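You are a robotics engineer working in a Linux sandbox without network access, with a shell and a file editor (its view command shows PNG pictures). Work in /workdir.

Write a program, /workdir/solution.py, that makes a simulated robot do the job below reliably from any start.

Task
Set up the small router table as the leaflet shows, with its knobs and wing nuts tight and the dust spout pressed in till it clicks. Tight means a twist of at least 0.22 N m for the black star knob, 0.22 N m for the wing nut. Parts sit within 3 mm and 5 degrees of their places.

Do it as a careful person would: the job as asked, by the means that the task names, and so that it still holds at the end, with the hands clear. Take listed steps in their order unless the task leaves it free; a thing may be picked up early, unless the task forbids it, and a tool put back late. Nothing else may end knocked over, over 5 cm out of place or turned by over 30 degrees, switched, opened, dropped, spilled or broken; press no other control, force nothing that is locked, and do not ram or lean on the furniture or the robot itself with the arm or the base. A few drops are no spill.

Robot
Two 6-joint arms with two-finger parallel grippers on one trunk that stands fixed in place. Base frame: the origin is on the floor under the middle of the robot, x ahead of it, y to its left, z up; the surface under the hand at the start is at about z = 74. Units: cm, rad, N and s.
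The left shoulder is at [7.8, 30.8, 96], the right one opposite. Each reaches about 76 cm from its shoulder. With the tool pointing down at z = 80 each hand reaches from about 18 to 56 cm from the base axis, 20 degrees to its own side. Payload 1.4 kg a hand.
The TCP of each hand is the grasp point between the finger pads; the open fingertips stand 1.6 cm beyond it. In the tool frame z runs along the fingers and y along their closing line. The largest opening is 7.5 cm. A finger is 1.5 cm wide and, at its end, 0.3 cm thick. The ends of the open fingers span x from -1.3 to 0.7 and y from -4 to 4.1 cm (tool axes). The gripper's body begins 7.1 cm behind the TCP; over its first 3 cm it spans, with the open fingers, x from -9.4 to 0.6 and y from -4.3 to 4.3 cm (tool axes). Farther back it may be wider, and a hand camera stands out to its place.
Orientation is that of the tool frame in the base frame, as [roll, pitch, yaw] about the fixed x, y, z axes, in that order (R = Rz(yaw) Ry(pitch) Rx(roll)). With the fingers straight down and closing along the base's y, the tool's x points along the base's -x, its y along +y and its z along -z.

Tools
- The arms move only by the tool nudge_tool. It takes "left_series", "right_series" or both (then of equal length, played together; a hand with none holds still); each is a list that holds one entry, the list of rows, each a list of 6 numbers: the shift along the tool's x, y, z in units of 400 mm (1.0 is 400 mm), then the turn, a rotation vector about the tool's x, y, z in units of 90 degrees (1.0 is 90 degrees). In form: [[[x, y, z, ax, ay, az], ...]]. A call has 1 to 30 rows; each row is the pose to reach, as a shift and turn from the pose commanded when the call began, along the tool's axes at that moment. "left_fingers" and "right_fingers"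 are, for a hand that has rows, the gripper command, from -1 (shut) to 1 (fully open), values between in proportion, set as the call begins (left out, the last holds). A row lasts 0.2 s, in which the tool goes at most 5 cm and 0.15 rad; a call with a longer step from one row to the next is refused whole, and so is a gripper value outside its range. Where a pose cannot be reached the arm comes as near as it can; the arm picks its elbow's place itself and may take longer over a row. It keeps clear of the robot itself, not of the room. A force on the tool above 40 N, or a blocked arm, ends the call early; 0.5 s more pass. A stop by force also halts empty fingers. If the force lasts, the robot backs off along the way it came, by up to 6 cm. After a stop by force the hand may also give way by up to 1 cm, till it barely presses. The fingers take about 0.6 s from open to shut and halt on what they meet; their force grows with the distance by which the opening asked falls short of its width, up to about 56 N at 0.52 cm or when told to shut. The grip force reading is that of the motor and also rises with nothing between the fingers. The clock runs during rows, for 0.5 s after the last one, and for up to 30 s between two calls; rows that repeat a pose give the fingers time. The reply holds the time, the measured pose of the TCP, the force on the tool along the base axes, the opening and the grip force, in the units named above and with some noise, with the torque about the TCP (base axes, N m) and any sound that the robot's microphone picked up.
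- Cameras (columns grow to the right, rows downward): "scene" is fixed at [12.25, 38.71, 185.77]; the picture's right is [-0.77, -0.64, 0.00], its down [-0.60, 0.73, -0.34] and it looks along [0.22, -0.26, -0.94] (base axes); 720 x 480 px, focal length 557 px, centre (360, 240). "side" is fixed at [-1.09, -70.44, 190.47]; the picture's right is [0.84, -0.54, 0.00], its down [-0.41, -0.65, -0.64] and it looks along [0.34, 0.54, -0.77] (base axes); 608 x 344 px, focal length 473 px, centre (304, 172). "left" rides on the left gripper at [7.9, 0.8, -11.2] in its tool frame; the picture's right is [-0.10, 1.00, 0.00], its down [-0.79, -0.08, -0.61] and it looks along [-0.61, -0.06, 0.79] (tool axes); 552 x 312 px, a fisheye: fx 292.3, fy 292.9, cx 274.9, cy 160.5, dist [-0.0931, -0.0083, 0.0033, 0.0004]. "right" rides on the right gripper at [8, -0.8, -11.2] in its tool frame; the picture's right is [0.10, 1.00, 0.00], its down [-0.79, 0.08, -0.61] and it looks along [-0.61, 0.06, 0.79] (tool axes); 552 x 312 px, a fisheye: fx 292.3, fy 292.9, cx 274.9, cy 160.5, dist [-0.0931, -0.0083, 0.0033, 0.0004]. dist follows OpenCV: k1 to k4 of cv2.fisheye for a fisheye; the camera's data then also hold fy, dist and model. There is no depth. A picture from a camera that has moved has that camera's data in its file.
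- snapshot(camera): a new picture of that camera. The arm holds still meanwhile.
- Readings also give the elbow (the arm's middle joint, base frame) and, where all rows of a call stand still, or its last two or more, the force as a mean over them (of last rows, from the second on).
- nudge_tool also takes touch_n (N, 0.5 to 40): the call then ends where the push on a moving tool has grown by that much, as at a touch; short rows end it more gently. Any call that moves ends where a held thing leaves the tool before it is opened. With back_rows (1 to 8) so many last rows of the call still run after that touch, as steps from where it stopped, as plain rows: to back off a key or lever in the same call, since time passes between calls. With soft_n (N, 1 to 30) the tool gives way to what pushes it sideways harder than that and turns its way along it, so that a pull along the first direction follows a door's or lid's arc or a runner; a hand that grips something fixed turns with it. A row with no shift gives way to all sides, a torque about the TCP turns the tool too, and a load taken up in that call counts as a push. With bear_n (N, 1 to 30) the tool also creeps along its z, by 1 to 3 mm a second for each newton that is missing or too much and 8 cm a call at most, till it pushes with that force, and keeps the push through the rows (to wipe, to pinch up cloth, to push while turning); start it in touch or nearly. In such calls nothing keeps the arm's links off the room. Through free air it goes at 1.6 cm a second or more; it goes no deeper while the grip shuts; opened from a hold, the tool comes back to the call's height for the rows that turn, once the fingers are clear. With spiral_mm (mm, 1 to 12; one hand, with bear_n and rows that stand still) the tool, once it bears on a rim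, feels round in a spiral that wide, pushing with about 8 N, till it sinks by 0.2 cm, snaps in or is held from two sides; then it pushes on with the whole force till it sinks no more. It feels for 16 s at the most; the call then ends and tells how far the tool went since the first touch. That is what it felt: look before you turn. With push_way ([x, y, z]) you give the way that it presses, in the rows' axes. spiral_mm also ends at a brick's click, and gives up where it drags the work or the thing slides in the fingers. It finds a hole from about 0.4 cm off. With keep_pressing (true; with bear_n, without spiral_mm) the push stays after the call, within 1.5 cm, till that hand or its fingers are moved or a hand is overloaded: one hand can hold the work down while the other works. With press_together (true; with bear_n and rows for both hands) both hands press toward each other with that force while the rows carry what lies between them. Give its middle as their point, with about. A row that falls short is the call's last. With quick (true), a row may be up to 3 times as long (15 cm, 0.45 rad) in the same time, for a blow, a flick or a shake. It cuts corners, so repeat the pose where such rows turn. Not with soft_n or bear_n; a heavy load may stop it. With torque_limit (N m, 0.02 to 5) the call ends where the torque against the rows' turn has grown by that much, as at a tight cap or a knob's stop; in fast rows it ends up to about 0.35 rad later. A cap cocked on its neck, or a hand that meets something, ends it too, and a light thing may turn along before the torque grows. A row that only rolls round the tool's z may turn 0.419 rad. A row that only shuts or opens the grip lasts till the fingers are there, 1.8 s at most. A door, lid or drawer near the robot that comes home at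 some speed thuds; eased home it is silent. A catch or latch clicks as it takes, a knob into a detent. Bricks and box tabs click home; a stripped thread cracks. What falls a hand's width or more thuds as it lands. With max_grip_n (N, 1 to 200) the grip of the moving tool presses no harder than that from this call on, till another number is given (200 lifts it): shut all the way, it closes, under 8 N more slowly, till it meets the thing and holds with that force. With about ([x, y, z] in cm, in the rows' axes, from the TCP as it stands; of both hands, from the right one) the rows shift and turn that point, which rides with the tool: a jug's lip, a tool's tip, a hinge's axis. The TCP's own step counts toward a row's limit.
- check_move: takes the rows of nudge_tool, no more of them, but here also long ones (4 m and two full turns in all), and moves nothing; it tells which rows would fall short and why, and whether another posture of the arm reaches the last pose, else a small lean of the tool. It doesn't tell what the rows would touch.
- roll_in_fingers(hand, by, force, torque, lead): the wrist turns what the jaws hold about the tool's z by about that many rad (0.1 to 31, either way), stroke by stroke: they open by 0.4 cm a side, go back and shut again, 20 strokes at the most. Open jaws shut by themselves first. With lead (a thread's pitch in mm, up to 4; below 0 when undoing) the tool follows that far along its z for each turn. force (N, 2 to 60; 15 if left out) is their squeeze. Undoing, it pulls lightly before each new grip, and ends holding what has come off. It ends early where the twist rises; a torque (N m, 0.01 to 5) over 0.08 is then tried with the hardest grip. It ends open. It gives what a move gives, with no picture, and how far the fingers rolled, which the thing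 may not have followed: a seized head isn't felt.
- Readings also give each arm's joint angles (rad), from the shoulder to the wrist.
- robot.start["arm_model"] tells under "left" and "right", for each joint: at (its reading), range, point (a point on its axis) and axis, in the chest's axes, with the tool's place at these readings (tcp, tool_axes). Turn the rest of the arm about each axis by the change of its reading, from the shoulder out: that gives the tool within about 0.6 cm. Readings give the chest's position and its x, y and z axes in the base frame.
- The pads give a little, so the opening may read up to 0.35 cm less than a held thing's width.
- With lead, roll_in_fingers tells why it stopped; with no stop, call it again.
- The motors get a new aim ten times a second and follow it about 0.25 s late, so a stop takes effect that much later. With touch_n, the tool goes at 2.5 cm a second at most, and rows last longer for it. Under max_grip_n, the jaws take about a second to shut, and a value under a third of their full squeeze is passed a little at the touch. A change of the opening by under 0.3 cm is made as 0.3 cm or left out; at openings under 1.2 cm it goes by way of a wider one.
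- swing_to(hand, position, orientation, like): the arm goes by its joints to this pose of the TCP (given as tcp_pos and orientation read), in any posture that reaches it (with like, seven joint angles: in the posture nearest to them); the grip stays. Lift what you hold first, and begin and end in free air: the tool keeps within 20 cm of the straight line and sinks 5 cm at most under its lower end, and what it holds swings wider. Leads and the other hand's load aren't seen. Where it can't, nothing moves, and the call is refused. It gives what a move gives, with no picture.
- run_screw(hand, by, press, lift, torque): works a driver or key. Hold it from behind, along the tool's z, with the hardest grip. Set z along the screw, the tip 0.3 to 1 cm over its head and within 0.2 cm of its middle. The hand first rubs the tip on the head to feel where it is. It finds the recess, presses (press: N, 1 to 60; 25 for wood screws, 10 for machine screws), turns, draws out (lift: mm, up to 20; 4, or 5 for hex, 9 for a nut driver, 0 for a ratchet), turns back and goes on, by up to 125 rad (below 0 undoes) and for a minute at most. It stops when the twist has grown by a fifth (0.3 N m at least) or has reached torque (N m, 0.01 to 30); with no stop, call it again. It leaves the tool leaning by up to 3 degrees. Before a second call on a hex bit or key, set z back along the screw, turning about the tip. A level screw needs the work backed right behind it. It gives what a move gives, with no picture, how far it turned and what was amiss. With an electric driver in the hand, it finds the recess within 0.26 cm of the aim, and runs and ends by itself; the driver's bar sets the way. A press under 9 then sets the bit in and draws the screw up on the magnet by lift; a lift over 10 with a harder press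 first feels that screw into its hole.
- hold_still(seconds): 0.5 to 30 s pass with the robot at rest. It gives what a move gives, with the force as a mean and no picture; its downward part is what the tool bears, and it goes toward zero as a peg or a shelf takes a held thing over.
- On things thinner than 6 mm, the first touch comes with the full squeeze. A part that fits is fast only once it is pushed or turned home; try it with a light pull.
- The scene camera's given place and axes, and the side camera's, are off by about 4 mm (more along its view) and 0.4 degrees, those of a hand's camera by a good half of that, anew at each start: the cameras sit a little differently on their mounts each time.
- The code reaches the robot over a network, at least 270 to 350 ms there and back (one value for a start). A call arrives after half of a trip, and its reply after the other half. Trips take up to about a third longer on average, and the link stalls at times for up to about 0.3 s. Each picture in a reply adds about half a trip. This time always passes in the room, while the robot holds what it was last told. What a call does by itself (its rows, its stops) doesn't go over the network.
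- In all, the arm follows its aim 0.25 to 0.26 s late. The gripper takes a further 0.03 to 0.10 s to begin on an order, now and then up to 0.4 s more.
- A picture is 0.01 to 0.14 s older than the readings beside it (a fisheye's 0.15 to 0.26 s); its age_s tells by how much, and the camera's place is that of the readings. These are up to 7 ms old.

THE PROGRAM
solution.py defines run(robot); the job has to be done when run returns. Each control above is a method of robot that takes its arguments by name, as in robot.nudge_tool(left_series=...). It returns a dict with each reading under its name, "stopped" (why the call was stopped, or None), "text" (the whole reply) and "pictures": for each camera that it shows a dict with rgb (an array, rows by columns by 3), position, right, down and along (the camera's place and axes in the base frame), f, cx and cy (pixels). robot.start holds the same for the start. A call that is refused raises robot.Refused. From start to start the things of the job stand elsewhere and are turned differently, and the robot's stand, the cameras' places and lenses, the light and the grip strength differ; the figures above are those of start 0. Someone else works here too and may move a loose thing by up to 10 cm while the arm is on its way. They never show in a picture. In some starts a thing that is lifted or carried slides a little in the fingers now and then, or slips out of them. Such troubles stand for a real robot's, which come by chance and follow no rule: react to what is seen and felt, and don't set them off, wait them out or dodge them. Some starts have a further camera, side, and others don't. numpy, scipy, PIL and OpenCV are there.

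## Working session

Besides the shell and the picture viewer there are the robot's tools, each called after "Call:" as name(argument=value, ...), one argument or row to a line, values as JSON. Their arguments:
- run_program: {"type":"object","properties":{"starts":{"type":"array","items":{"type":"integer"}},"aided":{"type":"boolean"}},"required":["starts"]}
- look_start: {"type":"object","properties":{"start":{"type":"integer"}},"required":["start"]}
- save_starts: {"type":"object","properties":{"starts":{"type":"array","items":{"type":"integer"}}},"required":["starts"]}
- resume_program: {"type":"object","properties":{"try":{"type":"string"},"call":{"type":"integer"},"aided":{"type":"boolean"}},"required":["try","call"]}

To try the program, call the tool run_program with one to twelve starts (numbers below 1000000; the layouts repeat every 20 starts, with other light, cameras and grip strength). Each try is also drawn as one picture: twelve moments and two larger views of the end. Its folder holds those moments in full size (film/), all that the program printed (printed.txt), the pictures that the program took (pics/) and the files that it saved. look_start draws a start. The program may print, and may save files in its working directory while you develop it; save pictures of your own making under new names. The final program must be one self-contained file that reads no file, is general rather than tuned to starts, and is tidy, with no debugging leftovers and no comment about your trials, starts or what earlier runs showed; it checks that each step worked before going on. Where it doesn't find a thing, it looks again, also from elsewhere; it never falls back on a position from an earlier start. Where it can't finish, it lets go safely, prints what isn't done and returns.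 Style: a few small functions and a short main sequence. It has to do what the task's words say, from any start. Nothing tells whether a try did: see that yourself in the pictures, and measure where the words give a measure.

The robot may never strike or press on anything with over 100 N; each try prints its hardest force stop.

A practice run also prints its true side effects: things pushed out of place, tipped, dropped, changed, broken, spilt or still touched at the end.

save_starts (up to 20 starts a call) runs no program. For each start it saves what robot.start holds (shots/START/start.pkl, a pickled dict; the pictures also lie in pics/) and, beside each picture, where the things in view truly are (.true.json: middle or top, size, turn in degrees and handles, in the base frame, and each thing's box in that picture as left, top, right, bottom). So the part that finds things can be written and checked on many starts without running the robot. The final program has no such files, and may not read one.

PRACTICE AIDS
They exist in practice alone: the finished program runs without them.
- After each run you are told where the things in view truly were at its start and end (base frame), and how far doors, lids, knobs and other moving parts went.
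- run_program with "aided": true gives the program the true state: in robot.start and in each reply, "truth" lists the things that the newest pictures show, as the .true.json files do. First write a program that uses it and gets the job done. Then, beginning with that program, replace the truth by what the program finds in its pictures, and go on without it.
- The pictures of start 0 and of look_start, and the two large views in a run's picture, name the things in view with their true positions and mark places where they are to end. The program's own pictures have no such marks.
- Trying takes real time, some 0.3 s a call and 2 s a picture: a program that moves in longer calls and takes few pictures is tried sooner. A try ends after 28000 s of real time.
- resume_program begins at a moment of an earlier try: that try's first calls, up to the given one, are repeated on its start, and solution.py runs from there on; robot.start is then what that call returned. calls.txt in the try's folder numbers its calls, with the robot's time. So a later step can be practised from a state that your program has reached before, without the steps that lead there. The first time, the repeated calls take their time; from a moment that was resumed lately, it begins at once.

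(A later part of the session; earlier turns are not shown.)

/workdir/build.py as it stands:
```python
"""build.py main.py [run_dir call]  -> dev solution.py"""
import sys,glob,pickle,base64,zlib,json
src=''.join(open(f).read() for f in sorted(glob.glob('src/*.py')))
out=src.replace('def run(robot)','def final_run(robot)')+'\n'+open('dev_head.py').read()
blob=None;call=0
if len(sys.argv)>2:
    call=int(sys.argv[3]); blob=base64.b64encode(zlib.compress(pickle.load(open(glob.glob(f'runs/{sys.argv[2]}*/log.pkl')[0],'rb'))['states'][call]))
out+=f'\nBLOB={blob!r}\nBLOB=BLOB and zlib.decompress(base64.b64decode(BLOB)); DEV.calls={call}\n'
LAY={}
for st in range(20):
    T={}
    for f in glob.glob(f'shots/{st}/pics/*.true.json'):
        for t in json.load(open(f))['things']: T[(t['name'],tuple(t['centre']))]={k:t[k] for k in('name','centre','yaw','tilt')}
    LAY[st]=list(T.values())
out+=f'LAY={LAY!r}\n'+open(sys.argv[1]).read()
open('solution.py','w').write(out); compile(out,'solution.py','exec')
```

Call:
run_program(
  starts=[1,2,18],
  aided=true,
)

```text
start 1: the program ran to its end; ended at 199 s after 93 calls; force stops 0; side effects: none; picture: runs/009_start1/film.png
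truly, at the start (base frame, cm): small router table middle [40.1, 22.8, 79.6], turned -84.0 degrees; router fence middle [48.1, 49.9, 76.4], turned -4.0 degrees; orange bit guard middle [37.5, -5.2, 75.3], turned 0.0 degrees; red stop block middle [36.1, -15.1, 75.8], turned 18.0 degrees; wooden riser middle [34.2, 70.8, 74.6], turned 80.0 degrees; yellow featherboard middle [44.9, 60.7, 74.6], turned 8.0 degrees; thick white washer middle [56.2, 4.7, 74.4], turned -142.0 degrees; thick white washer middle [27.7, -11.3, 74.4], turned -96.0 degrees; black dust spout middle [58.4, 73.0, 75.9], turned -10.0 degrees; black star knob middle [42.7, -19.2, 75.3], turned -57.0 degrees; wing nut middle [44.9, -5.2, 74.7], turned 139.0 degrees; black star knob middle [30.8, -23.3, 75.3], turned -96.0 degrees; wing nut middle [64.8, -8.5, 74.7], turned 108.0 degrees; router table leaflet middle [69.3, 22.0, 96.3], turned -90.0 degrees
truly, at the end (base frame, cm): small router table middle [40.1, 22.8, 79.6], turned -84.0 degrees; router fence middle [45.4, 23.3, 84.6], turned -85.0 degrees; orange bit guard middle [37.5, -5.2, 75.3], turned 0.0 degrees; red stop block middle [36.1, -15.1, 75.8], turned 18.0 degrees; wooden riser middle [34.2, 70.8, 74.6], turned 80.0 degrees; yellow featherboard middle [44.9, 60.7, 74.6], turned 8.0 degrees; thick white washer middle [46.2, 34.4, 83.8], turned -99.0 degrees; thick white washer middle [48.4, 12.6, 83.8], turned -56.0 degrees; black dust spout middle [58.4, 73.0, 75.9], turned -10.0 degrees; black star knob middle [42.7, -19.2, 75.3], turned -57.0 degrees; wing nut middle [44.9, -5.2, 74.7], turned 139.0 degrees; black star knob middle [40.0, -24.5, 75.3], turned -95.0 degrees; wing nut middle [64.8, -8.5, 74.7], turned 108.0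 degrees; router table leaflet middle [69.2, 21.2, 96.3], turned -89.0 degrees

start 2: the program ran to its end; ended at 91 s after 38 calls; force stops 0; side effects: rt fence is still touched; picture: runs/009_start2/film.png
truly, at the start (base frame, cm): small router table middle [35.3, 16.8, 79.6], turned -92.0 degrees; router fence middle [37.6, 41.8, 76.4], turned 1.0 degrees; orange bit guard middle [53.3, -17.9, 76.1], turned -151.0 degrees; red stop block middle [29.1, -7.9, 75.8], turned -37.0 degrees; wooden riser middle [37.4, 71.4, 74.6], turned -172.0 degrees; yellow featherboard middle [48.4, 62.0, 74.6], turned -158.0 degrees; thick white washer middle [51.4, 10.4, 74.4], turned -52.0 degrees; thick white washer middle [22.3, -4.4, 74.4], turned -9.0 degrees; black dust spout middle [61.8, 56.2, 75.9], turned 148.0 degrees; black star knob middle [37.0, -11.2, 75.3], turned -117.0 degrees; wing nut middle [51.4, -29.5, 74.7], turned -52.0 degrees; black star knob middle [32.0, -19.6, 75.3], turned 45.0 degrees; wing nut middle [25.6, -18.3, 74.7], turned 177.0 degrees; router table leaflet middle [64.3, 17.0, 96.3], turned -90.0 degrees
truly, at the end (base frame, cm): small router table middle [35.3, 16.8, 79.6], turned -92.0 degrees; router fence middle [37.4, 41.6, 80.6], turned 1.0 degrees; orange bit guard middle [53.3, -17.9, 76.1], turned -151.0 degrees; red stop block middle [29.1, -7.9, 75.8], turned -37.0 degrees; wooden riser middle [37.4, 71.4, 74.6], turned -172.0 degrees; yellow featherboard middle [48.4, 62.0, 74.6], turned -158.0 degrees; thick white washer middle [51.4, 10.4, 74.4], turned -52.0 degrees; thick white washer middle [22.3, -4.4, 74.4], turned -9.0 degrees; black dust spout middle [61.8, 56.2, 75.9], turned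 148.0 degrees; black star knob middle [37.0, -11.2, 75.3], turned -117.0 degrees; wing nut middle [51.4, -29.5, 74.7], turned -52.0 degrees; black star knob middle [32.0, -19.6, 75.3], turned 45.0 degrees; wing nut middle [25.6, -18.3, 74.7], turned 177.0 degrees; router table leaflet middle [64.3, 17.0, 96.3], turned -90.0 degrees

start 18: the program ran to its end; ended at 94 s after 38 calls; force stops 0; side effects: rt fence is still touched; picture: runs/009_start18/film.png
truly, at the start (base frame, cm): small router table middle [39.0, 23.4, 79.6], turned -88.0 degrees; router fence middle [38.1, 46.6, 76.4], turned 3.0 degrees; orange bit guard middle [53.5, -5.8, 76.1], turned -158.0 degrees; red stop block middle [61.8, -15.3, 75.8], turned 21.0 degrees; wooden riser middle [35.5, 66.8, 74.6], turned 112.0 degrees; yellow featherboard middle [49.7, 69.8, 74.6], turned -92.0 degrees; thick white washer middle [23.1, 20.7, 74.4], turned 99.0 degrees; thick white washer middle [37.1, -12.8, 74.4], turned -142.0 degrees; black dust spout middle [50.4, 57.8, 75.9], turned 76.0 degrees; black star knob middle [25.2, 1.6, 75.3], turned -88.0 degrees; wing nut middle [24.6, -24.2, 74.7], turned -160.0 degrees; black star knob middle [28.6, -6.1, 75.3], turned -175.0 degrees; wing nut middle [37.3, -0.8, 74.7], turned 80.0 degrees; router table leaflet middle [64.3, 22.0, 96.3], turned -90.0 degrees
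truly, at the end (base frame, cm): small router table middle [39.0, 23.4, 79.6], turned -88.0 degrees; router fence middle [37.8, 46.4, 80.8], turned 3.0 degrees; orange bit guard middle [53.5, -5.8, 76.1], turned -158.0 degrees; red stop block middle [61.8, -15.3, 75.8], turned 21.0 degrees; wooden riser middle [35.5, 66.8, 74.6], turned 112.0 degrees; yellow featherboard middle [49.7, 69.8, 74.6], turned -92.0 degrees; thick white washer middle [23.1, 20.7, 74.4], turned 99.0 degrees; thick white washer middle [37.1, -12.8, 74.4], turned -142.0 degrees; black dust spout middle [50.4, 57.8, 75.9], turned 76.0 degrees; black star knob middle [25.2, 1.6, 75.3], turned -88.0 degrees; wing nut middle [24.6, -24.2, 74.7], turned -160.0 degrees; black star knob middle [28.6, -6.1, 75.3], turned -175.0 degrees; wing nut middle [37.3, -0.8, 74.7], turned 80.0 degrees; router table leaflet middle [64.3, 22.0, 96.3], turned -90.0 degrees
```

```bash
cd /workdir && ls src && wc -l src/* main.py dev_head.py build.py && for s in 1 2 18; do echo "=== $s"; tail -n 40 runs/009_start$s/log.txt; done
```

```text
a_geo.py
b_body.py
c_cam.py
d_kin.py
e_arm.py
f_plan.py
h_job.py
   61 src/a_geo.py
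  120 src/b_body.py
  100 src/c_cam.py
   49 src/d_kin.py
  119 src/e_arm.py
  157 src/f_plan.py
  166 src/h_job.py
   27 main.py
   51 dev_head.py
   16 build.py
  866 total
=== 1
[79 170] held washer share 0.59 moved [-0.26 -0.5  -0.66 -0.01 -1.01 -0.  ] truth [-1.64  0.96  1.04] tilt 1.2/1 yaw -98.8/-99.0
[80 172]    follow left 3 miss [-0.55 -1.64 -1.34 -7.3  -0.56 -0.58]
[81 172] table left share 0.94 sd [0.22 0.11 0.8  6.86 2.47 1.68]
[81 172] learn left 0.2 [-0.12 -0.31 -0.06 -1.87  1.41 -0.88]
[81 172] held washer share 0.51 moved [ 0.15 -0.17  0.3   0.02  0.65  0.  ] truth [-2.12  0.21  0.1 ] tilt 0.2/0 yaw -99.0/-99.0
[82 174]    follow left 2 miss [-1.54  0.34 -0.93  2.87  6.35 -2.63]
[82 174] STATE hover
[83 175]    follow left 2 miss [-0.06 -0.74 -0.08  1.65 -1.47 -0.7 ]
[84 177]    follow left 5 miss [ 0.07 -0.02  7.53  1.57 -2.15  0.86]
[84 177] peck washer 0 [ 0.1   0.01 15.53  1.57 -2.15  0.86] [-0.1, -1.6, 7.8]
[85 178]    follow left 2 miss [-1.4  -0.59 -0.73  6.79  6.12 -1.09]
[86 180]    follow left 5 miss [-0.26  1.16  0.7   5.06  1.23  2.15]
[86 180] peck washer 1 [-0.28  1.24  8.71  5.06  1.23  2.15] [0.5, -0.8, 2.1]
[87 182]    follow left 4 miss [-0.36 -0.26  1.92  4.87 -0.71 -3.01]
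[87 182] seat [-0.34 -0.18  0.93  4.87 -0.71 -3.01] [-0.7, 0.1, 5.2]
[89 186]    follow left 6 miss [-1.13 -1.39 -1.99 -2.72  7.01 -2.74]
[90 186] placed [-1.39  0.87  0.  ] tilt 0.0/0 yaw -99.0/-99.0
[90 186] table left share 0.85 sd [0.2  0.1  0.47 4.21 2.09 1.55]
[90 186] learn left 0.8 [-0.11 -0.36 -0.76  2.71  1.56 -3.46]
[90 186] STATE 3
[90 186] plan knob 31 cost 3.05 right first 0.02 to [44.  0.] 0.03 lean 8.0
[90 186] travel left [ 31.61  39.46 101.97] len 52.0 gap 2.2 4.0
[91 194]    follow left 19 miss [-0.99 -0.55  0.97  6.82  4.16 -1.22]
[91 194] travel right [ 30.39 -22.37  81.62] len 54.0 gap 2.4 4.0
[92 199]    follow right 19 miss [ 1.43  0.16 -0.09  6.27 -0.47 -4.12]
[93 199] part knob share 0.01 moved [-11.75 -10.57  -0.32  -0.19   0.06  -0.25] truth [-103.73    1.47   -0.32] tilt 0.2/0 yaw -96.3/-95.0
[93 199] Traceback (most recent call last):
  File "solution.py", line 822, in run
    try: work(Proxy(robot))
         ~~~~^^^^^^^^^^^^^^
  File "solution.py", line 844, in work
    place=bring(shop,part,place); tr=part.kind.travel
  File "solution.py", line 744, in bring
    pick(shop, arm, part, G, width)
    ~~~~^^^^^^^^^^^^^^^^^^^^^^^^^^^
  File "solution.py", line 697, in pick
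    raise Trouble(f'the {part.name} is not where it was')
<run_path>.Trouble: the knob is not where it was

[93 199] END real 243 cpu 8
=== 2
[24 60] table right share 0.83 sd [0.17 0.23 0.17 1.05 1.89 1.54]
[24 60] learn right 0.4 [-0.4   0.2   0.56 -2.57 -0.95 -2.08]
[24 60] travel right [32.56  8.2  88.61] len 35.0 gap 3.0 4.0
[25 64]    follow right 13 miss [ 0.98 -1.42 -0.47 -0.64  0.9  -6.02]
[26 64] table right share 0.85 sd [0.15 0.17 0.17 1.64 2.05 1.62]
[26 64] learn right 1.4 [ 1.17  1.14  0.88  4.   -2.85 -2.14]
[26 64] travel right [33.92 10.38 89.92] len 38.0 gap 3.0 4.0
[27 68]    follow right 14 miss [-0.25 -0.55 -0.45 -2.23  0.62  2.51]
[28 68] table right share 0.81 sd [0.15 0.15 0.19 2.55 2.86 1.69]
[28 68] learn right 3.1 [ 2.18 -0.07 -0.04  3.9  -1.16 -4.63]
[28 68] STATE 0
[28 68] plan fence 22 cost 1.5 left first 0.0 to goal 0.0 lean 0.0
[28 68] travel right [ 31.48 -38.74 101.95] len 79.0 gap 4.0 4.0
[30 78]    follow right 28 miss [-2.7   1.85  0.77  0.6   4.49  0.1 ]
[30 78] travel left [37.62 40.75 82.4 ] len 40.0 gap 2.0 4.0
[31 82]    follow left 15 miss [ 1.03  0.35 -0.69  2.15 -1.73 -1.93]
[32 82] part fence share 0.88 moved [ 2.28  0.19 -0.55  0.02  0.12 -0.41] truth [ 2.33  0.18 -0.55] tilt 0.1/0 yaw 0.6/1.0
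[32 82] learn left 0.0 [ 0.    0.   -0.55  0.39  2.07 -0.  ]
[33 84]    follow left 3 miss [-0.21 -0.7  -0.58 -1.78  1.57 -2.46]
[34 84] part fence share 0.87 moved [ 0.36 -1.35 -0.24 -0.04 -0.02 -0.29] truth [ 2.74 -1.15 -0.63] tilt 0.1/0 yaw 0.3/1.0
[34 84] learn left 0.1 [ 0.    0.   -0.92 -0.78 -0.4   0.  ]
[35 87]    follow left 5 miss [ 0.43  0.86 -0.32  4.03 -4.53  1.36]
[36 88] grip fence 6.01 55.9
[37 90]    follow left 6 miss [-2.37 -1.22 -2.44 -5.47  7.65  0.9 ]
[38 90] held fence share 0.76 moved [ 0.06  0.16 -0.33 -0.13 -0.04  0.19] truth [ 2.32 -0.62  0.43] tilt 0.6/0 yaw 0.3/1.0
[38 90] travel left [39.59 16.64 89.29] len 53.0 gap -0.4 0.8
[38 90] Traceback (most recent call last):
  File "solution.py", line 822, in run
    try: work(Proxy(robot))
         ~~~~^^^^^^^^^^^^^^
  File "solution.py", line 845, in work
    home=hover(shop,L,place,tr+.5); freeze(shop,('hover',k,place,home))
  File "solution.py", line 754, in hover
    travel(arm, shift(z=height + .7) @ table @ place @ inv(part.T), shop.things)
    ~~~~~~^^^^^^^^^^^^^^^^^^^^^^^^^^^^^^^^^^^^^^^^^^^^^^^^^^^^^^^^^^^^^^^^^^^^^^
  File "solution.py", line 591, in travel
    raise Trouble(f'no free way for the {arm.name} arm')
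<run_path>.Trouble: no free way for the left arm

[38 90] END real 84 cpu 5
=== 18
[24 63] table right share 0.82 sd [0.14 0.28 0.17 1.28 2.19 1.65]
[24 63] learn right 1.3 [ 0.75  2.2   0.46  0.15 -2.58 -0.84]
[24 63] travel right [36.3  14.77 88.61] len 22.0 gap 3.1 4.0
[25 67]    follow right 9 miss [ 0.59  0.85  2.04  1.84 -2.46  1.04]
[26 67] table right share 0.86 sd [0.15 0.17 0.16 1.58 2.09 1.5 ]
[26 67] learn right 0.9 [ 0.73  1.47  0.62  0.61  0.67 -0.71]
[26 67] travel right [36.94 15.81 89.38] len 23.0 gap 3.2 3.5
[27 71]    follow right 9 miss [ 0.18 -1.33 -0.57 -0.41  2.6   3.56]
[28 71] table right share 0.87 sd [0.14 0.16 0.18 1.76 2.23 1.49]
[28 71] learn right 3.9 [ 2.89  0.27  0.27  2.48  1.03 -2.22]
[28 71] STATE 0
[28 71] plan fence 6 cost 1.5 left first 0.0 to goal 0.0 lean 0.0
[28 71] travel right [ 31.41 -39.39 102.19] len 81.0 gap 4.0 4.0
[30 81]    follow right 29 miss [ 0.06  0.37 -0.08 -2.06  2.02 -2.1 ]
[30 81] travel left [38.15 45.55 82.4 ] len 39.0 gap 2.0 4.0
[31 85]    follow left 14 miss [ 0.43 -1.21 -0.37 -2.16  0.05 -0.92]
[32 85] part fence share 0.77 moved [-2.76  1.47  0.03  0.21  0.5  -0.03] truth [-2.56  1.38  0.03] tilt 0.5/0 yaw 3.0/3.0
[32 85] learn left 0.0 [ 0.    0.    0.03  3.7   8.72 -0.  ]
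[33 87]    follow left 3 miss [ 0.01 -1.75 -0.72 -4.   -0.66 -4.8 ]
[34 87] part fence share 0.79 moved [-0.18 -0.07  0.03  0.35 -0.05  0.02] truth [-2.76  1.16  0.05] tilt 0.7/0 yaw 3.0/3.0
[34 87] learn left 0.3 [ 0.    0.   -1.41  6.08 -0.84 -0.  ]
[35 90]    follow left 5 miss [ 0.23 -0.93 -0.24 -6.37 -0.55  3.63]
[36 91] grip fence 6.01 59.9
[37 94]    follow left 6 miss [-2.81 -2.48 -2.02 -6.11 12.01 -1.91]
[38 94] held fence share 0.71 moved [-0.15  0.14 -0.07 -0.09  0.12  0.26] truth [-2.26  0.69 -0.61] tilt 1.2/1 yaw 2.9/3.0
[38 94] travel left [43.11 23.53 89.32] len 53.0 gap -0.1 1.4
[38 94] Traceback (most recent call last):
  File "solution.py", line 822, in run
    try: work(Proxy(robot))
         ~~~~^^^^^^^^^^^^^^
  File "solution.py", line 845, in work
    home=hover(shop,L,place,tr+.5); freeze(shop,('hover',k,place,home))
  File "solution.py", line 754, in hover
    travel(arm, shift(z=height + .7) @ table @ place @ inv(part.T), shop.things)
    ~~~~~~^^^^^^^^^^^^^^^^^^^^^^^^^^^^^^^^^^^^^^^^^^^^^^^^^^^^^^^^^^^^^^^^^^^^^^
  File "solution.py", line 591, in travel
    raise Trouble(f'no free way for the {arm.name} arm')
<run_path>.Trouble: no free way for the left arm

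[38 94] END real 87 cpu 5
```

```bash
cd /workdir && cat src/a_geo.py src/b_body.py src/c_cam.py
```

```text
"""Sets up the small router table. Units are cm, rad and N; a pose is a 4 x 4 matrix."""
import cv2
import numpy as np
from numpy import pi
from numpy.linalg import inv, norm
from scipy.optimize import least_squares
from scipy.spatial import ConvexHull
from scipy.spatial.transform import Rotation

BENCH, TOP = 74.0, 82.2  # heights of the bench and of the router table's top
X, Y, Z = np.eye(3)


# ---------------------------------------------------------------- poses

def shift(x=0, y=0, z=0):
    T = np.tile(np.eye(4), np.broadcast(x, y, z).shape + (1, 1))
    T[..., 0, 3], T[..., 1, 3], T[..., 2, 3] = x, y, z
    return T


def turn(axis, angle=1.0):
    v = np.asarray(angle, float)[..., None] * axis
    T = np.tile(np.eye(4), v.shape[:-1] + (1, 1))
    T[..., :3, :3] = Rotation.from_rotvec(v.reshape(-1, 3)).as_matrix().reshape(v.shape + (3,))
    return T


def pose(position, rotation):
    T = shift(*position)
    T[:3, :3] = rotation.as_matrix()
    return T


def at(T, points):
    return np.asarray(points, float) @ T[..., :3, :3].swapaxes(-1, -2) + (T[..., None, :3, 3] if T.ndim > 2 else T[:3, 3])


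def moved(T, step):
    """T shifted by step[:3] and turned about its own origin by step[3:]."""
    return shift(*(T[:3, 3] + step[:3])) @ turn(step[3:]) @ shift(*-T[:3, 3]) @ T


def between(A, B):
    return np.r_[B[:3, 3] - A[:3, 3], Rotation.from_matrix(B[:3, :3] @ A[:3, :3].T).as_rotvec()]


def unit(v):
    return v / (norm(v, axis=-1, keepdims=True) + 1e-12)


def ring(r, x=0, y=0, n=20):
    a = np.arange(n) * 2 * pi / n
    return np.c_[x + r * np.cos(a), y + r * np.sin(a)]


def oblong(x0, x1, y0, y1):
    return np.array([[x0, y0], [x1, y0], [x1, y1], [x0, y1]], float)


DOWN = turn(Y, pi)


# ---------------------------------------------------------------- shapes

class Body:
    """A shape: its edges (place, tangent, the normals of both faces, rounded or not) and its convex solids."""

    def __init__(self, step):
        self.step, self.edges, self.solids, self.corners = step, np.zeros((0, 13)), [], []

    def edge(self, a, b, n1, n2, T, rounded=False):
        n = max(1, round(norm(b - a) / self.step))
        places = at(T, a + (b - a) * ((np.arange(n) + .5) / n)[:, None])
        rest = np.r_[(np.array([unit(b - a), n1, n2]) @ T[:3, :3].T).ravel(), rounded]
        self.edges = np.vstack([self.edges, np.c_[places, np.tile(rest, (n, 1))]])

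    def solid(self, points):
        self.solids.append(np.unique(ConvexHull(points).equations.round(5), axis=0))
        self.corners.append(np.array(points, float))
        return self

    def prism(self, outline, z0, z1, T=np.eye(4)):
        A = np.c_[outline, np.zeros(len(outline))]
        B = np.roll(A, -1, 0)
        normals = unit(np.cross(B - A, Z))
        for a, b, n, before in zip(A, B, normals, np.roll(normals, 1, 0)):
            self.edge(a + Z * z1, b + Z * z1, Z, n, T)
            self.edge(a + Z * z0, b + Z * z0, -Z, n, T)
            self.edge(a + Z * z0, a + Z * z1, n, before, T, n @ before > .8)
        return self.solid(at(T, np.vstack([A + Z * z0, A + Z * z1])))

    def mark(self, outline, z, facing=Z):
        A = np.c_[outline, np.full(len(outline), z)]
        for a, b in zip(A, np.roll(A, -1, 0)):
            self.edge(a, b, facing, facing, np.eye(4))
        return self

    def joined(self, other, T):
        """This shape together with another one at pose T."""
        both, E = Body(self.step), other.edges
        turned = (E[:, 3:12].reshape(-1, 3) @ T[:3, :3].T).reshape(-1, 9)
        both.edges = np.vstack([self.edges, np.c_[at(T, E[:, :3]), turned, E[:, 12]]])
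        both.solids = self.solids + [planes @ inv(T) for planes in other.solids]
        both.corners = self.corners + [at(T, corners) for corners in other.corners]
        return both

    def gaps(self, points, radii):
        """How far these balls are from the shape, up to 4 cm."""
        gaps = np.full(len(points), 4.)
        for planes, corners in zip(self.solids, self.corners):
            near = np.flatnonzero(norm(points - corners.mean(0), axis=1) < norm(np.ptp(corners, axis=0)) / 2 + radii + 4)
            gaps[near] = np.minimum(gaps[near], (points[near] @ planes[:, :3].T + planes[:, 3]).max(1) - radii[near])
        return gaps

    def hides(self, eye, points, slack):
        """Which points lie in or behind the shape, shrunk by slack, as seen from eye."""
        hidden = np.zeros(len(points), bool)
        for planes in self.solids:
            rate = (points - eye) @ planes[:, :3].T + 1e-9
            t = -(planes[:, :3] @ eye + planes[:, 3] + slack) / rate
            hidden |= np.where(rate < 0, t, 0).max(1) < np.where(rate > 0, t, 1).min(1).clip(None, 1)
        return hidden


def table_shape():
    body = Body(.5).mark(oblong(-16, 16, -11, 11), 0).mark(ring(2.57, 0, .4, 40), 0).mark(ring(1.25, 0, .4), 0)
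    body.solid([(x, y, z) for x in (-16, 16) for y in (-11, 11) for z in (-8.2, 0)])
    for side in (-1, 1):
        body.mark(ring(.38, -12.5, -3.2 + 1.4 * side, 12), 0)
        body.prism(ring(.4, 11 * side, 7.15, 12), 0, 2.6).prism(ring(.27, 3.5 * side, -7.68, 12), 0, 3)
    return body


def fence_shape():
    body = Body(.5).prism(oblong(-15, 15, -3.3, 4.7), 0, 1.2).prism(oblong(-15, 15, -4.7, -3.3), 0, 4.8)
    body.prism(oblong(-3, 3, -3.3, 2.7), 1.2, 3.6).mark(ring(1.48, 0, -.1), 3.6)
    for side in (-1, 1):
        body.mark(ring(.4, 11 * side, 1.9, 12), 1.2).mark(ring(.28, 2.5 * side, -4, 12), 4.8)
    return body


def board_shape(outline, y):
    return Body(.4).prism(np.array(outline), 0, 1.2).mark(ring(.34, -3.5, y, 12), 1.2).mark(ring(.34, 3.5, y, 12), 1.2)


def knob_shape():
    body = Body(.3).prism(ring(1, n=36) * (1.92 - .18 * np.cos(np.arange(36) * pi / 3))[:, None], 1.3, 2.3)
    body.solids[0][:, 3] += .2  # the hull would hide the hollows between the lobes
    return body.prism(ring(.95), 0, 1.3)


def nut_shape():
    wing = np.array([[.6, .2], [1.25, .53], [1.8, 1.4], [1.8, 1.9], [1.33, 2.17], [.6, 1]])
    body = Body(.2).prism(ring(.62, n=12), 0, .95)
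    return body.prism(wing, -.08, .08, turn(X, pi / 2)).prism(wing, -.08, .08, turn(Z, pi) @ turn(X, pi / 2))


def guard_shape():
    shield = np.vstack([[[3.5, .6], [-3.5, .6]], ring(1.3, -2.2, -.7, 16)[8:13], np.roll(ring(1.3, 2.2, -.7, 16), -1, 0)[11:]])
    body = Body(.3).prism(oblong(-3.5, 3.5, .6, 2), 1.2, 3.6).prism(shield, 1.25, 1.5)
    return body.prism(ring(.24, -2.5, 1.3, 12), 0, 1.2).prism(ring(.24, 2.5, 1.3, 12), 0, 1.2)


def block_shape():
    body = Body(.3).prism(oblong(-1.4, 1.4, -2.4, 2.4), 1.2, 3.6)
    return body.prism(ring(.32, 0, -1.4, 12), 0, 1.2).prism(ring(.32, 0, 1.4, 12), 0, 1.2)


def leaflet_shape():
    profile = np.array([[-10.5, 0], [10.5, 0], [10.5, 35.5], [9.3, 35.5], [-10.5, 9]])
    return Body(1).prism(profile, -21, 21, turn(Z, pi / 2) @ turn(X, pi / 2))


SHAPES = dict(
    leaflet=leaflet_shape(), trunk=Body(9).prism(oblong(-20, 14, -48, 48), 60, 92),
    table=table_shape(), fence=fence_shape(), knob=knob_shape(), nut=nut_shape(), guard=guard_shape(), block=block_shape(),
    riser=board_shape(oblong(-5.5, 5.5, -1.8, 1.8), 0),
    featherboard=board_shape([[-5.5, -2.8], [5.5, -2.8], [5.5, .4], [4.2, 2.8], [-5.2, 2.8], [-4, .4], [-5.5, .4]], -1.2),
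    washer=Body(.3).prism(ring(1.19), 0, .8).mark(ring(.43, n=12), .8),
    spout=Body(.3).prism(ring(1.45), 0, 1.2).prism(ring(2), 1.2, 1.6).prism(ring(1.7), 1.6, 5.2))


# ---------------------------------------------------------------- pictures

class View:
    """A picture, its lens and the camera's pose T (right, down, along)."""

    def __init__(self, picture):
        axes = np.array([picture['right'], picture['down'], picture['along']]).T
        self.T = pose(picture['position'], Rotation.from_matrix(axes))
        self.f = np.array([picture['f'], picture.get('fy', picture['f'])])
        self.c, self.k = np.array([picture['cx'], picture['cy']]), picture.get('dist')
        self.rgb = cv2.GaussianBlur(picture['rgb'].astype('f4'), (0, 0), .7)
        v, u = np.indices(self.rgb.shape[:2])
        self.free = (np.hypot(u - self.c[0], v - self.c[1]) < .92 * self.f[0]) | (self.k is None)

    def bend(self, a):
        return a * np.polyval([*self.k[::-1], 1], a * a)

    def pixel(self, points):
        v = (points - self.T[:3, 3]) @ self.T[:3, :3]
        r = norm(v[..., :2], axis=-1, keepdims=True) + 1e-9
        a = np.arctan2(r, v[..., 2:]).clip(0, 1.5)
        return v[..., :2] / r * (np.tan(a) if self.k is None else self.bend(a)) * self.f + self.c

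    def shows(self, points):
        return sample(self.free.astype('u1'), self.pixel(points), cv2.INTER_NEAREST) > 0

    def edges(self, body, T, others):
        """The body's edges that can be seen here, past the other (body, pose) pairs."""
        eye, E = at(inv(T), self.T[:3, 3]), body.edges
        sight = unit(eye - E[:, :3])
        low, high = np.sort([(E[:, 6:9] * sight).sum(1), (E[:, 9:12] * sight).sum(1)], 0)
        E = E[np.where(E[:, 12], (low < 0) & (high > 0), (high > .12) & ((low < 0) | (low > .12)))]
        E = E[self.shows(at(T, E[:, :3])) & ~body.hides(eye, E[:, :3], .04)]
        for other, U in others:
            E = E[~other.hides(at(inv(U), self.T[:3, 3]), at(inv(U) @ T, E[:, :3]), -.12)]
        return E

    def across(self, E, T):
        """The edges' places, their pixels and the directions across them in the picture."""
        points = at(T, E[:, :3])
        uv = self.pixel(points)
        along = self.pixel(points + .01 * E[:, 3:6] @ T[:3, :3].T) - uv
        return points, uv, unit(along[:, ::-1] * [1, -1])


def sample(image, uv, how=cv2.INTER_LINEAR):
    flat = uv.reshape(-1, 2).astype('f4')
    padded = np.resize(flat, (len(flat) // 999 + 1, 999, 2))
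    out = cv2.remap(image, padded, None, how).reshape(-1, *image.shape[2:])
    return out[:len(flat)].reshape(uv.shape[:-1] + image.shape[2:])


def edge_offsets(view, uv, across, reach):
    """How many pixels across each predicted edge the nearest real one lies, and how clear that is."""
    t = np.arange(-round(5 * reach) - 3, round(5 * reach) + 4) / 2
    line = sample(view.rgb, uv[:, None] + t[:, None] * across[:, None])
    slope = norm(line[:, 2:] - line[:, :-2], axis=2)
    a, b, c, t = slope[:, :-2], slope[:, 1:-1], slope[:, 2:], t[2:-2]
    peak = np.arange(len(uv)), (np.sqrt(b) * (b >= a) * (b > c) * np.exp(-.5 * (t / reach) ** 2)).argmax(1)
    a, b, c = a[peak], b[peak], c[peak]
    fraction = ((a - c) / np.minimum(a - 2 * b + c, -1e-6)).clip(-1, 1) / 4
    return t[peak[1]] + fraction, (b / 12 - .35).clip(0, 1) * (b >= a) * (b > c)


def refine(view, body, T, trust, others=(), prior=None, reaches=(4, 3, 2, 1.5, 1, 1)):
    """Fits the body's edges to the picture. Gives the pose, the share of edges met and the fit's information."""
    prior = T if prior is None else prior
    for reach in reaches:
        E = view.edges(body, T, others)
        if len(E) < 8:
            return T, 0, trust
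        points, uv, across = view.across(E, T)
        offset, clear = edge_offsets(view, uv, across, reach)
        A = np.stack([((view.pixel(points + .01 * e) - uv) * across).sum(1) / .01 for e in (X, Y, Z)], 1)
        A, step = np.c_[A, np.cross(points - T[:3, 3], A)], np.zeros(6)
        for _ in range(4):
            weighted = A.T * clear / (1 + (2 * (offset - A @ step) / reach) ** 2) ** 2
            step = np.linalg.solve(weighted @ A + trust, weighted @ offset - trust @ between(prior, T))
        T = moved(T, step)
    return T, (clear * (abs(offset - A @ step) < .8)).mean(), weighted @ A + trust


def within(*spread):
    """The information of a pose that is known to within these shifts and turns."""
    return np.diag(1 / np.square(spread))


def jiggle(view, body, T, spread, others=()):
    """The pose near T whose edges meet most contrast; the turns are about the camera."""
    soft, rng, eye = cv2.GaussianBlur(view.rgb, (0, 0), 2), np.random.default_rng(0), view.T[:3, 3]
    E = view.edges(body, T, others)
    across = view.across(E, T)[2]
    for scale in (1, .5, .25):
        steps = rng.normal(size=(800, 6)) * spread * scale * (np.arange(800) > 0)[:, None]
        poses = shift(*(eye + steps[:, :3]).T) @ turn(steps[:, 3:]) @ shift(*-eye) @ T
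        uv = view.pixel(at(poses, E[:, :3]))
        T = poses[np.minimum(norm(sample(soft, uv + 2 * across) - sample(soft, uv - 2 * across), axis=2), 80).sum(1).argmax()]
    return T
```

```bash
cd /workdir && cat src/d_kin.py src/e_arm.py
```

```text
# ---------------------------------------------------------------- the arms

UPPER, FORE, KINK, WRIST = 26.4, 25.22, .2404, 7.39
TOOL = shift(4.4, 0, 16.63)
LOW, HIGH = np.array([-2.5, -1.5, .25, -1.53, -1.53, -2.05]), np.array([2.5, 2.05, 3.05, 1.53, 1.53, 2.05])
PLAY = np.array([1.5, 1.5, .7, 2, 2.2, 1.2]) / 1000


def links(q):
    """The frames of the shoulder, the elbow, the wrist and the hand, from the arm's foot."""
    q = np.moveaxis(q, -1, 0)
    shoulder = turn(Z, q[0]) @ shift(2, 0, 0) @ turn(Y, q[1])
    elbow = shoulder @ shift(z=UPPER) @ turn(Y, q[2] - KINK)
    wrist = elbow @ shift(z=FORE) @ turn(Y, q[3] + KINK)
    return shoulder, elbow, wrist, wrist @ shift(z=WRIST) @ turn(X, q[4]) @ turn(Z, q[5]) @ TOOL


def joints(T):
    """The joint angles that put the hand at T; beyond its reach the elbow's angle falls below KINK."""
    x, y, z = np.moveaxis((T @ inv(TOOL))[..., :3, 3], -1, 0)
    R = np.moveaxis(turn(Z, -np.arctan2(y, x)) @ T, (-2, -1), (0, 1))
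    pitch = np.arctan2(R[0, 2], R[2, 2]) % (2 * pi)
    r, z = np.hypot(x, y) - 2 - WRIST * np.sin(pitch), z - WRIST * np.cos(pitch)
    cos = (r * r + z * z - UPPER ** 2 - FORE ** 2) / (2 * UPPER * FORE)
    bend = np.arccos(cos.clip(-1, 1))
    shoulder = np.arctan2(r, z) - np.arctan2(FORE * np.sin(bend), UPPER + FORE * np.cos(bend))
    elbow = bend + KINK - (cos - 1).clip(0)
    return np.stack([np.arctan2(y, x), shoulder, elbow, pitch - shoulder - elbow,
                     -np.arcsin(R[1, 2].clip(-1, 1)), np.arctan2(R[1, 0], R[1, 1])], -1)


def gripper(width):
    """The fingers at this opening and the gripper's body, in the hand's frame."""
    sections = [(1.6, -1.2, .3), (-1, -2.3, .7), (-5, -6, 2.3), (-7.1, -9.4, 2.3)]  # z, back edge, thickness
    body = Body(1).solid([(x, y, z) for x in (-9.4, .9) for y in (-4.3, 4.3) for z in (-7.1, -10)])
    for side in (-1, 1):
        for pair in zip(sections, sections[1:]):
            body.solid([(x, side * (width / 2 + y), z) for z, back, thick in pair for x in (back, .75) for y in (0, thick)])
    return body


def gripper_balls(width):
    """Balls (x, y, z, radius) that fill the fingers, the gripper's body, its camera and the wrist."""
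    rows = [(1.45, -1.2, .15), (.6, -1.6, .22), (-.7, -2.2, .35), (-2.2, -3.5, .6), (-4, -5.4, .95), (-6, -8.6, 1.15)]
    fingers = [(x, side * (width / 2 + r), z, r) for z, back, r in rows for x in np.linspace(back + r, .7 - r, 3) for side in (-1, 1)]
    body = [(x, y, -9, 2.2) for x in (-7.8, -4.4, -1) for y in (-2.7, 0, 2.7)]
    return np.array(fingers + body + [(-4.4, 0, -13, 4.2), (-4.4, 0, -19, 4.2), (3.5, 0, -14, 2), (8, 0, -11.5, 1.7)])


class Trouble(Exception):
    """Something that keeps a step from being done as planned."""


class Arm:
    """An arm and what is known of its errors: six joint offsets, the foot's shift and tilt, the camera's mount."""
    STIFFNESS = np.array([80, 80, 80, 10, 10, 10]) * 100  # N cm per rad

    def __init__(self, robot, name):
        self.robot, self.name, start = robot, name, robot.start
        self.foot = shift(*np.add(start['chest position'], [*start['arm_model'][name]['point'][0][:2], 0]))
        self.error = np.r_[.005, .01, .005, np.zeros(7), -.012, np.zeros(7)]
        self.known = within(.012, .01, .015, .05, .035, .04, 1.5, .8, .35, .004, .007, .001, *[.25] * 3, *[.004] * 3)
        self.read(start)
        self.mount = inv(self.foot @ links(self.q)[3]) @ View(start['pictures'][name]).T
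        self.aim, self.load, self.held = self.q, np.zeros(6), None

    def read(self, reply):
        T = pose(reply[self.name + '_tcp_pos'], Rotation.from_euler('xyz', reply[self.name + '_orientation']))
        self.q, self.width, self.reply = joints(inv(self.foot) @ T), reply[self.name + '_width'], reply

    def angles(self):
        return self.q - PLAY * np.tanh((self.aim - self.q) / .004)

    def base(self):
        return moved(self.foot, self.error[6:12])

    def hand(self):
        """Where the hand truly is."""
        return self.base() @ links(self.angles() + self.error[:6])[3]

    def camera(self):
        return self.hand() @ moved(self.mount, self.error[12:])

    def solve(self, T):
        return joints(inv(self.base()) @ T) - self.error[:6]

    def look(self):
        """A picture from the hand's camera, with its true pose and with the gripper masked out."""
        view = View(self.robot.snapshot(camera=self.name)['pictures'][self.name])
        view.T, mask = self.camera(), np.zeros(view.free.shape, 'u1')
        for corners in gripper(self.width).corners:
            outline = np.linspace(corners[:, None], corners, 5).reshape(-1, 3)
            cv2.fillConvexPoly(mask, cv2.convexHull(view.pixel(at(self.hand(), outline)).astype('i4')), 1)
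        mask[-75:, 150:-130] = 1
        view.free &= cv2.dilate(mask, np.ones((7, 7))) == 0
        return view

    def learn(self, view, seen, trust, T, doubt):
        """Updates the errors from a thing that the view puts at seen, and that is at T within doubt."""
        weight = np.linalg.cholesky(inv(inv(trust) / 4 + inv(within(*np.hypot(doubt, [.08] * 3 + [.003] * 3))))).T
        before, prior, sight = self.error, np.linalg.cholesky(self.known).T, inv(view.T) @ seen

        def misses(error):
            self.error = error
            return np.r_[prior @ (error - before), weight @ between(T, self.camera() @ sight)]
        fit = least_squares(misses, before, x_scale=np.diag(self.known) ** -.5)
        log('learn', self.name, round(fit.cost, 1), between(T, seen) * [10, 10, 10, 1e3, 1e3, 1e3])  #dev
        self.error, self.known = (fit.x, fit.jac.T @ fit.jac) if fit.cost < 20 else (before, self.known)
        view.T = self.camera()
        return view.T @ sight

    def settle(self):
        """Makes the measured pose the commanded one."""
        T, self.aim = self.foot @ links(self.q)[3], self.q
        self.read(self.robot.swing_to(hand=self.name, position=T[:3, 3].tolist(),
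                                      orientation=Rotation.from_matrix(T[:3, :3]).as_euler('xyz').tolist()))

    def send(self, aims, opening=None, **options):
        """Commands these joint angles, a row each."""
        aims = np.vstack([self.aim, np.clip(aims, LOW, HIGH)])
        hands = links(aims)[3]
        counts = [int(max(norm(d[:3]) / 4.6, norm(d[3:]) / .135)) + 1 for d in map(between, hands, hands[1:])]
        aims = np.vstack([np.linspace(a, b, n + 1)[1:] for a, b, n in zip(aims, aims[1:], counts)])
        if opening is not None:
            options[self.name + '_fingers'] = min(opening / 3.75 - 1, 1)
        for part in np.array_split(aims, (len(aims) + 29) // 30):
            rows = [(between(np.eye(4), T) / np.repeat([40, pi / 2], 3)).tolist() for T in inv(links(self.aim)[3]) @ links(part)[3]]
            self.read(self.robot.nudge_tool(**{self.name + '_series': [rows]}, **options))
            self.aim, reply = part[-1], self.reply
            record(self)  #dev
            if reply['stopped'] or any('out of reach' in key for key in reply):
                log('STOP', reply['text'][:400])  #dev
                self.settle()
                raise Trouble(f'the {self.name} arm was stopped')

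    def jacobian(self, q):
        hands = links(q + np.vstack([np.zeros(6), 1e-5 * np.eye(6)]))[3]
        return np.array([between(hands[0], T) for T in hands[1:]]).T / 1e-5

    def follow(self, path, push=0, rest=1, **options):
        """Takes the joints along a path, leading them by their friction and by their give under a load."""
        last, way, aims = self.angles(), np.zeros(6), []
        for q in path:
            moving = abs(q - last) > .001
            way, last = np.where(moving, np.sign(q - last), way), np.where(moving, q, last)
            out = links(q)[2][:2, 3] @ [np.cos(q[0]), np.sin(q[0])] - 24
            up, down = np.array([[6, 17 + .5 * out, 15, 24, 16, 16], [6, 22 + .8 * out, 21, 23, 16, 16]]) / 1000 + PLAY
            give = (self.load + push) @ self.jacobian(q) / self.STIFFNESS
            aims.append(q + (up - down) / 2 + way * (up + down) / 2 + give)
        self.send(aims + aims[-1:] * rest, **options)
        log('   follow', self.name, len(path), 'miss', between(self.base() @ links(path[-1] + self.error[:6])[3], self.hand()) * [10, 10, 10, 1e3, 1e3, 1e3])  #dev

    def line(self, T, speed=3, **options):
        """Moves the hand straight to T, at about so many cm a row."""
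        start = self.hand()
        step = between(start, T)
        shares = eased(max(norm(step[:3]), 30 * norm(step[3:])) / speed)
        self.follow(self.solve(np.array([moved(start, step * share) for share in shares])), **options)

    def grip(self, opening, force=200):
        self.send([self.aim] * 2, opening, max_grip_n=force)


def eased(rows):
    t = np.linspace(0, 1, int(1.5 * rows) + 3)[1:]
    return t * t * (3 - 2 * t)
```

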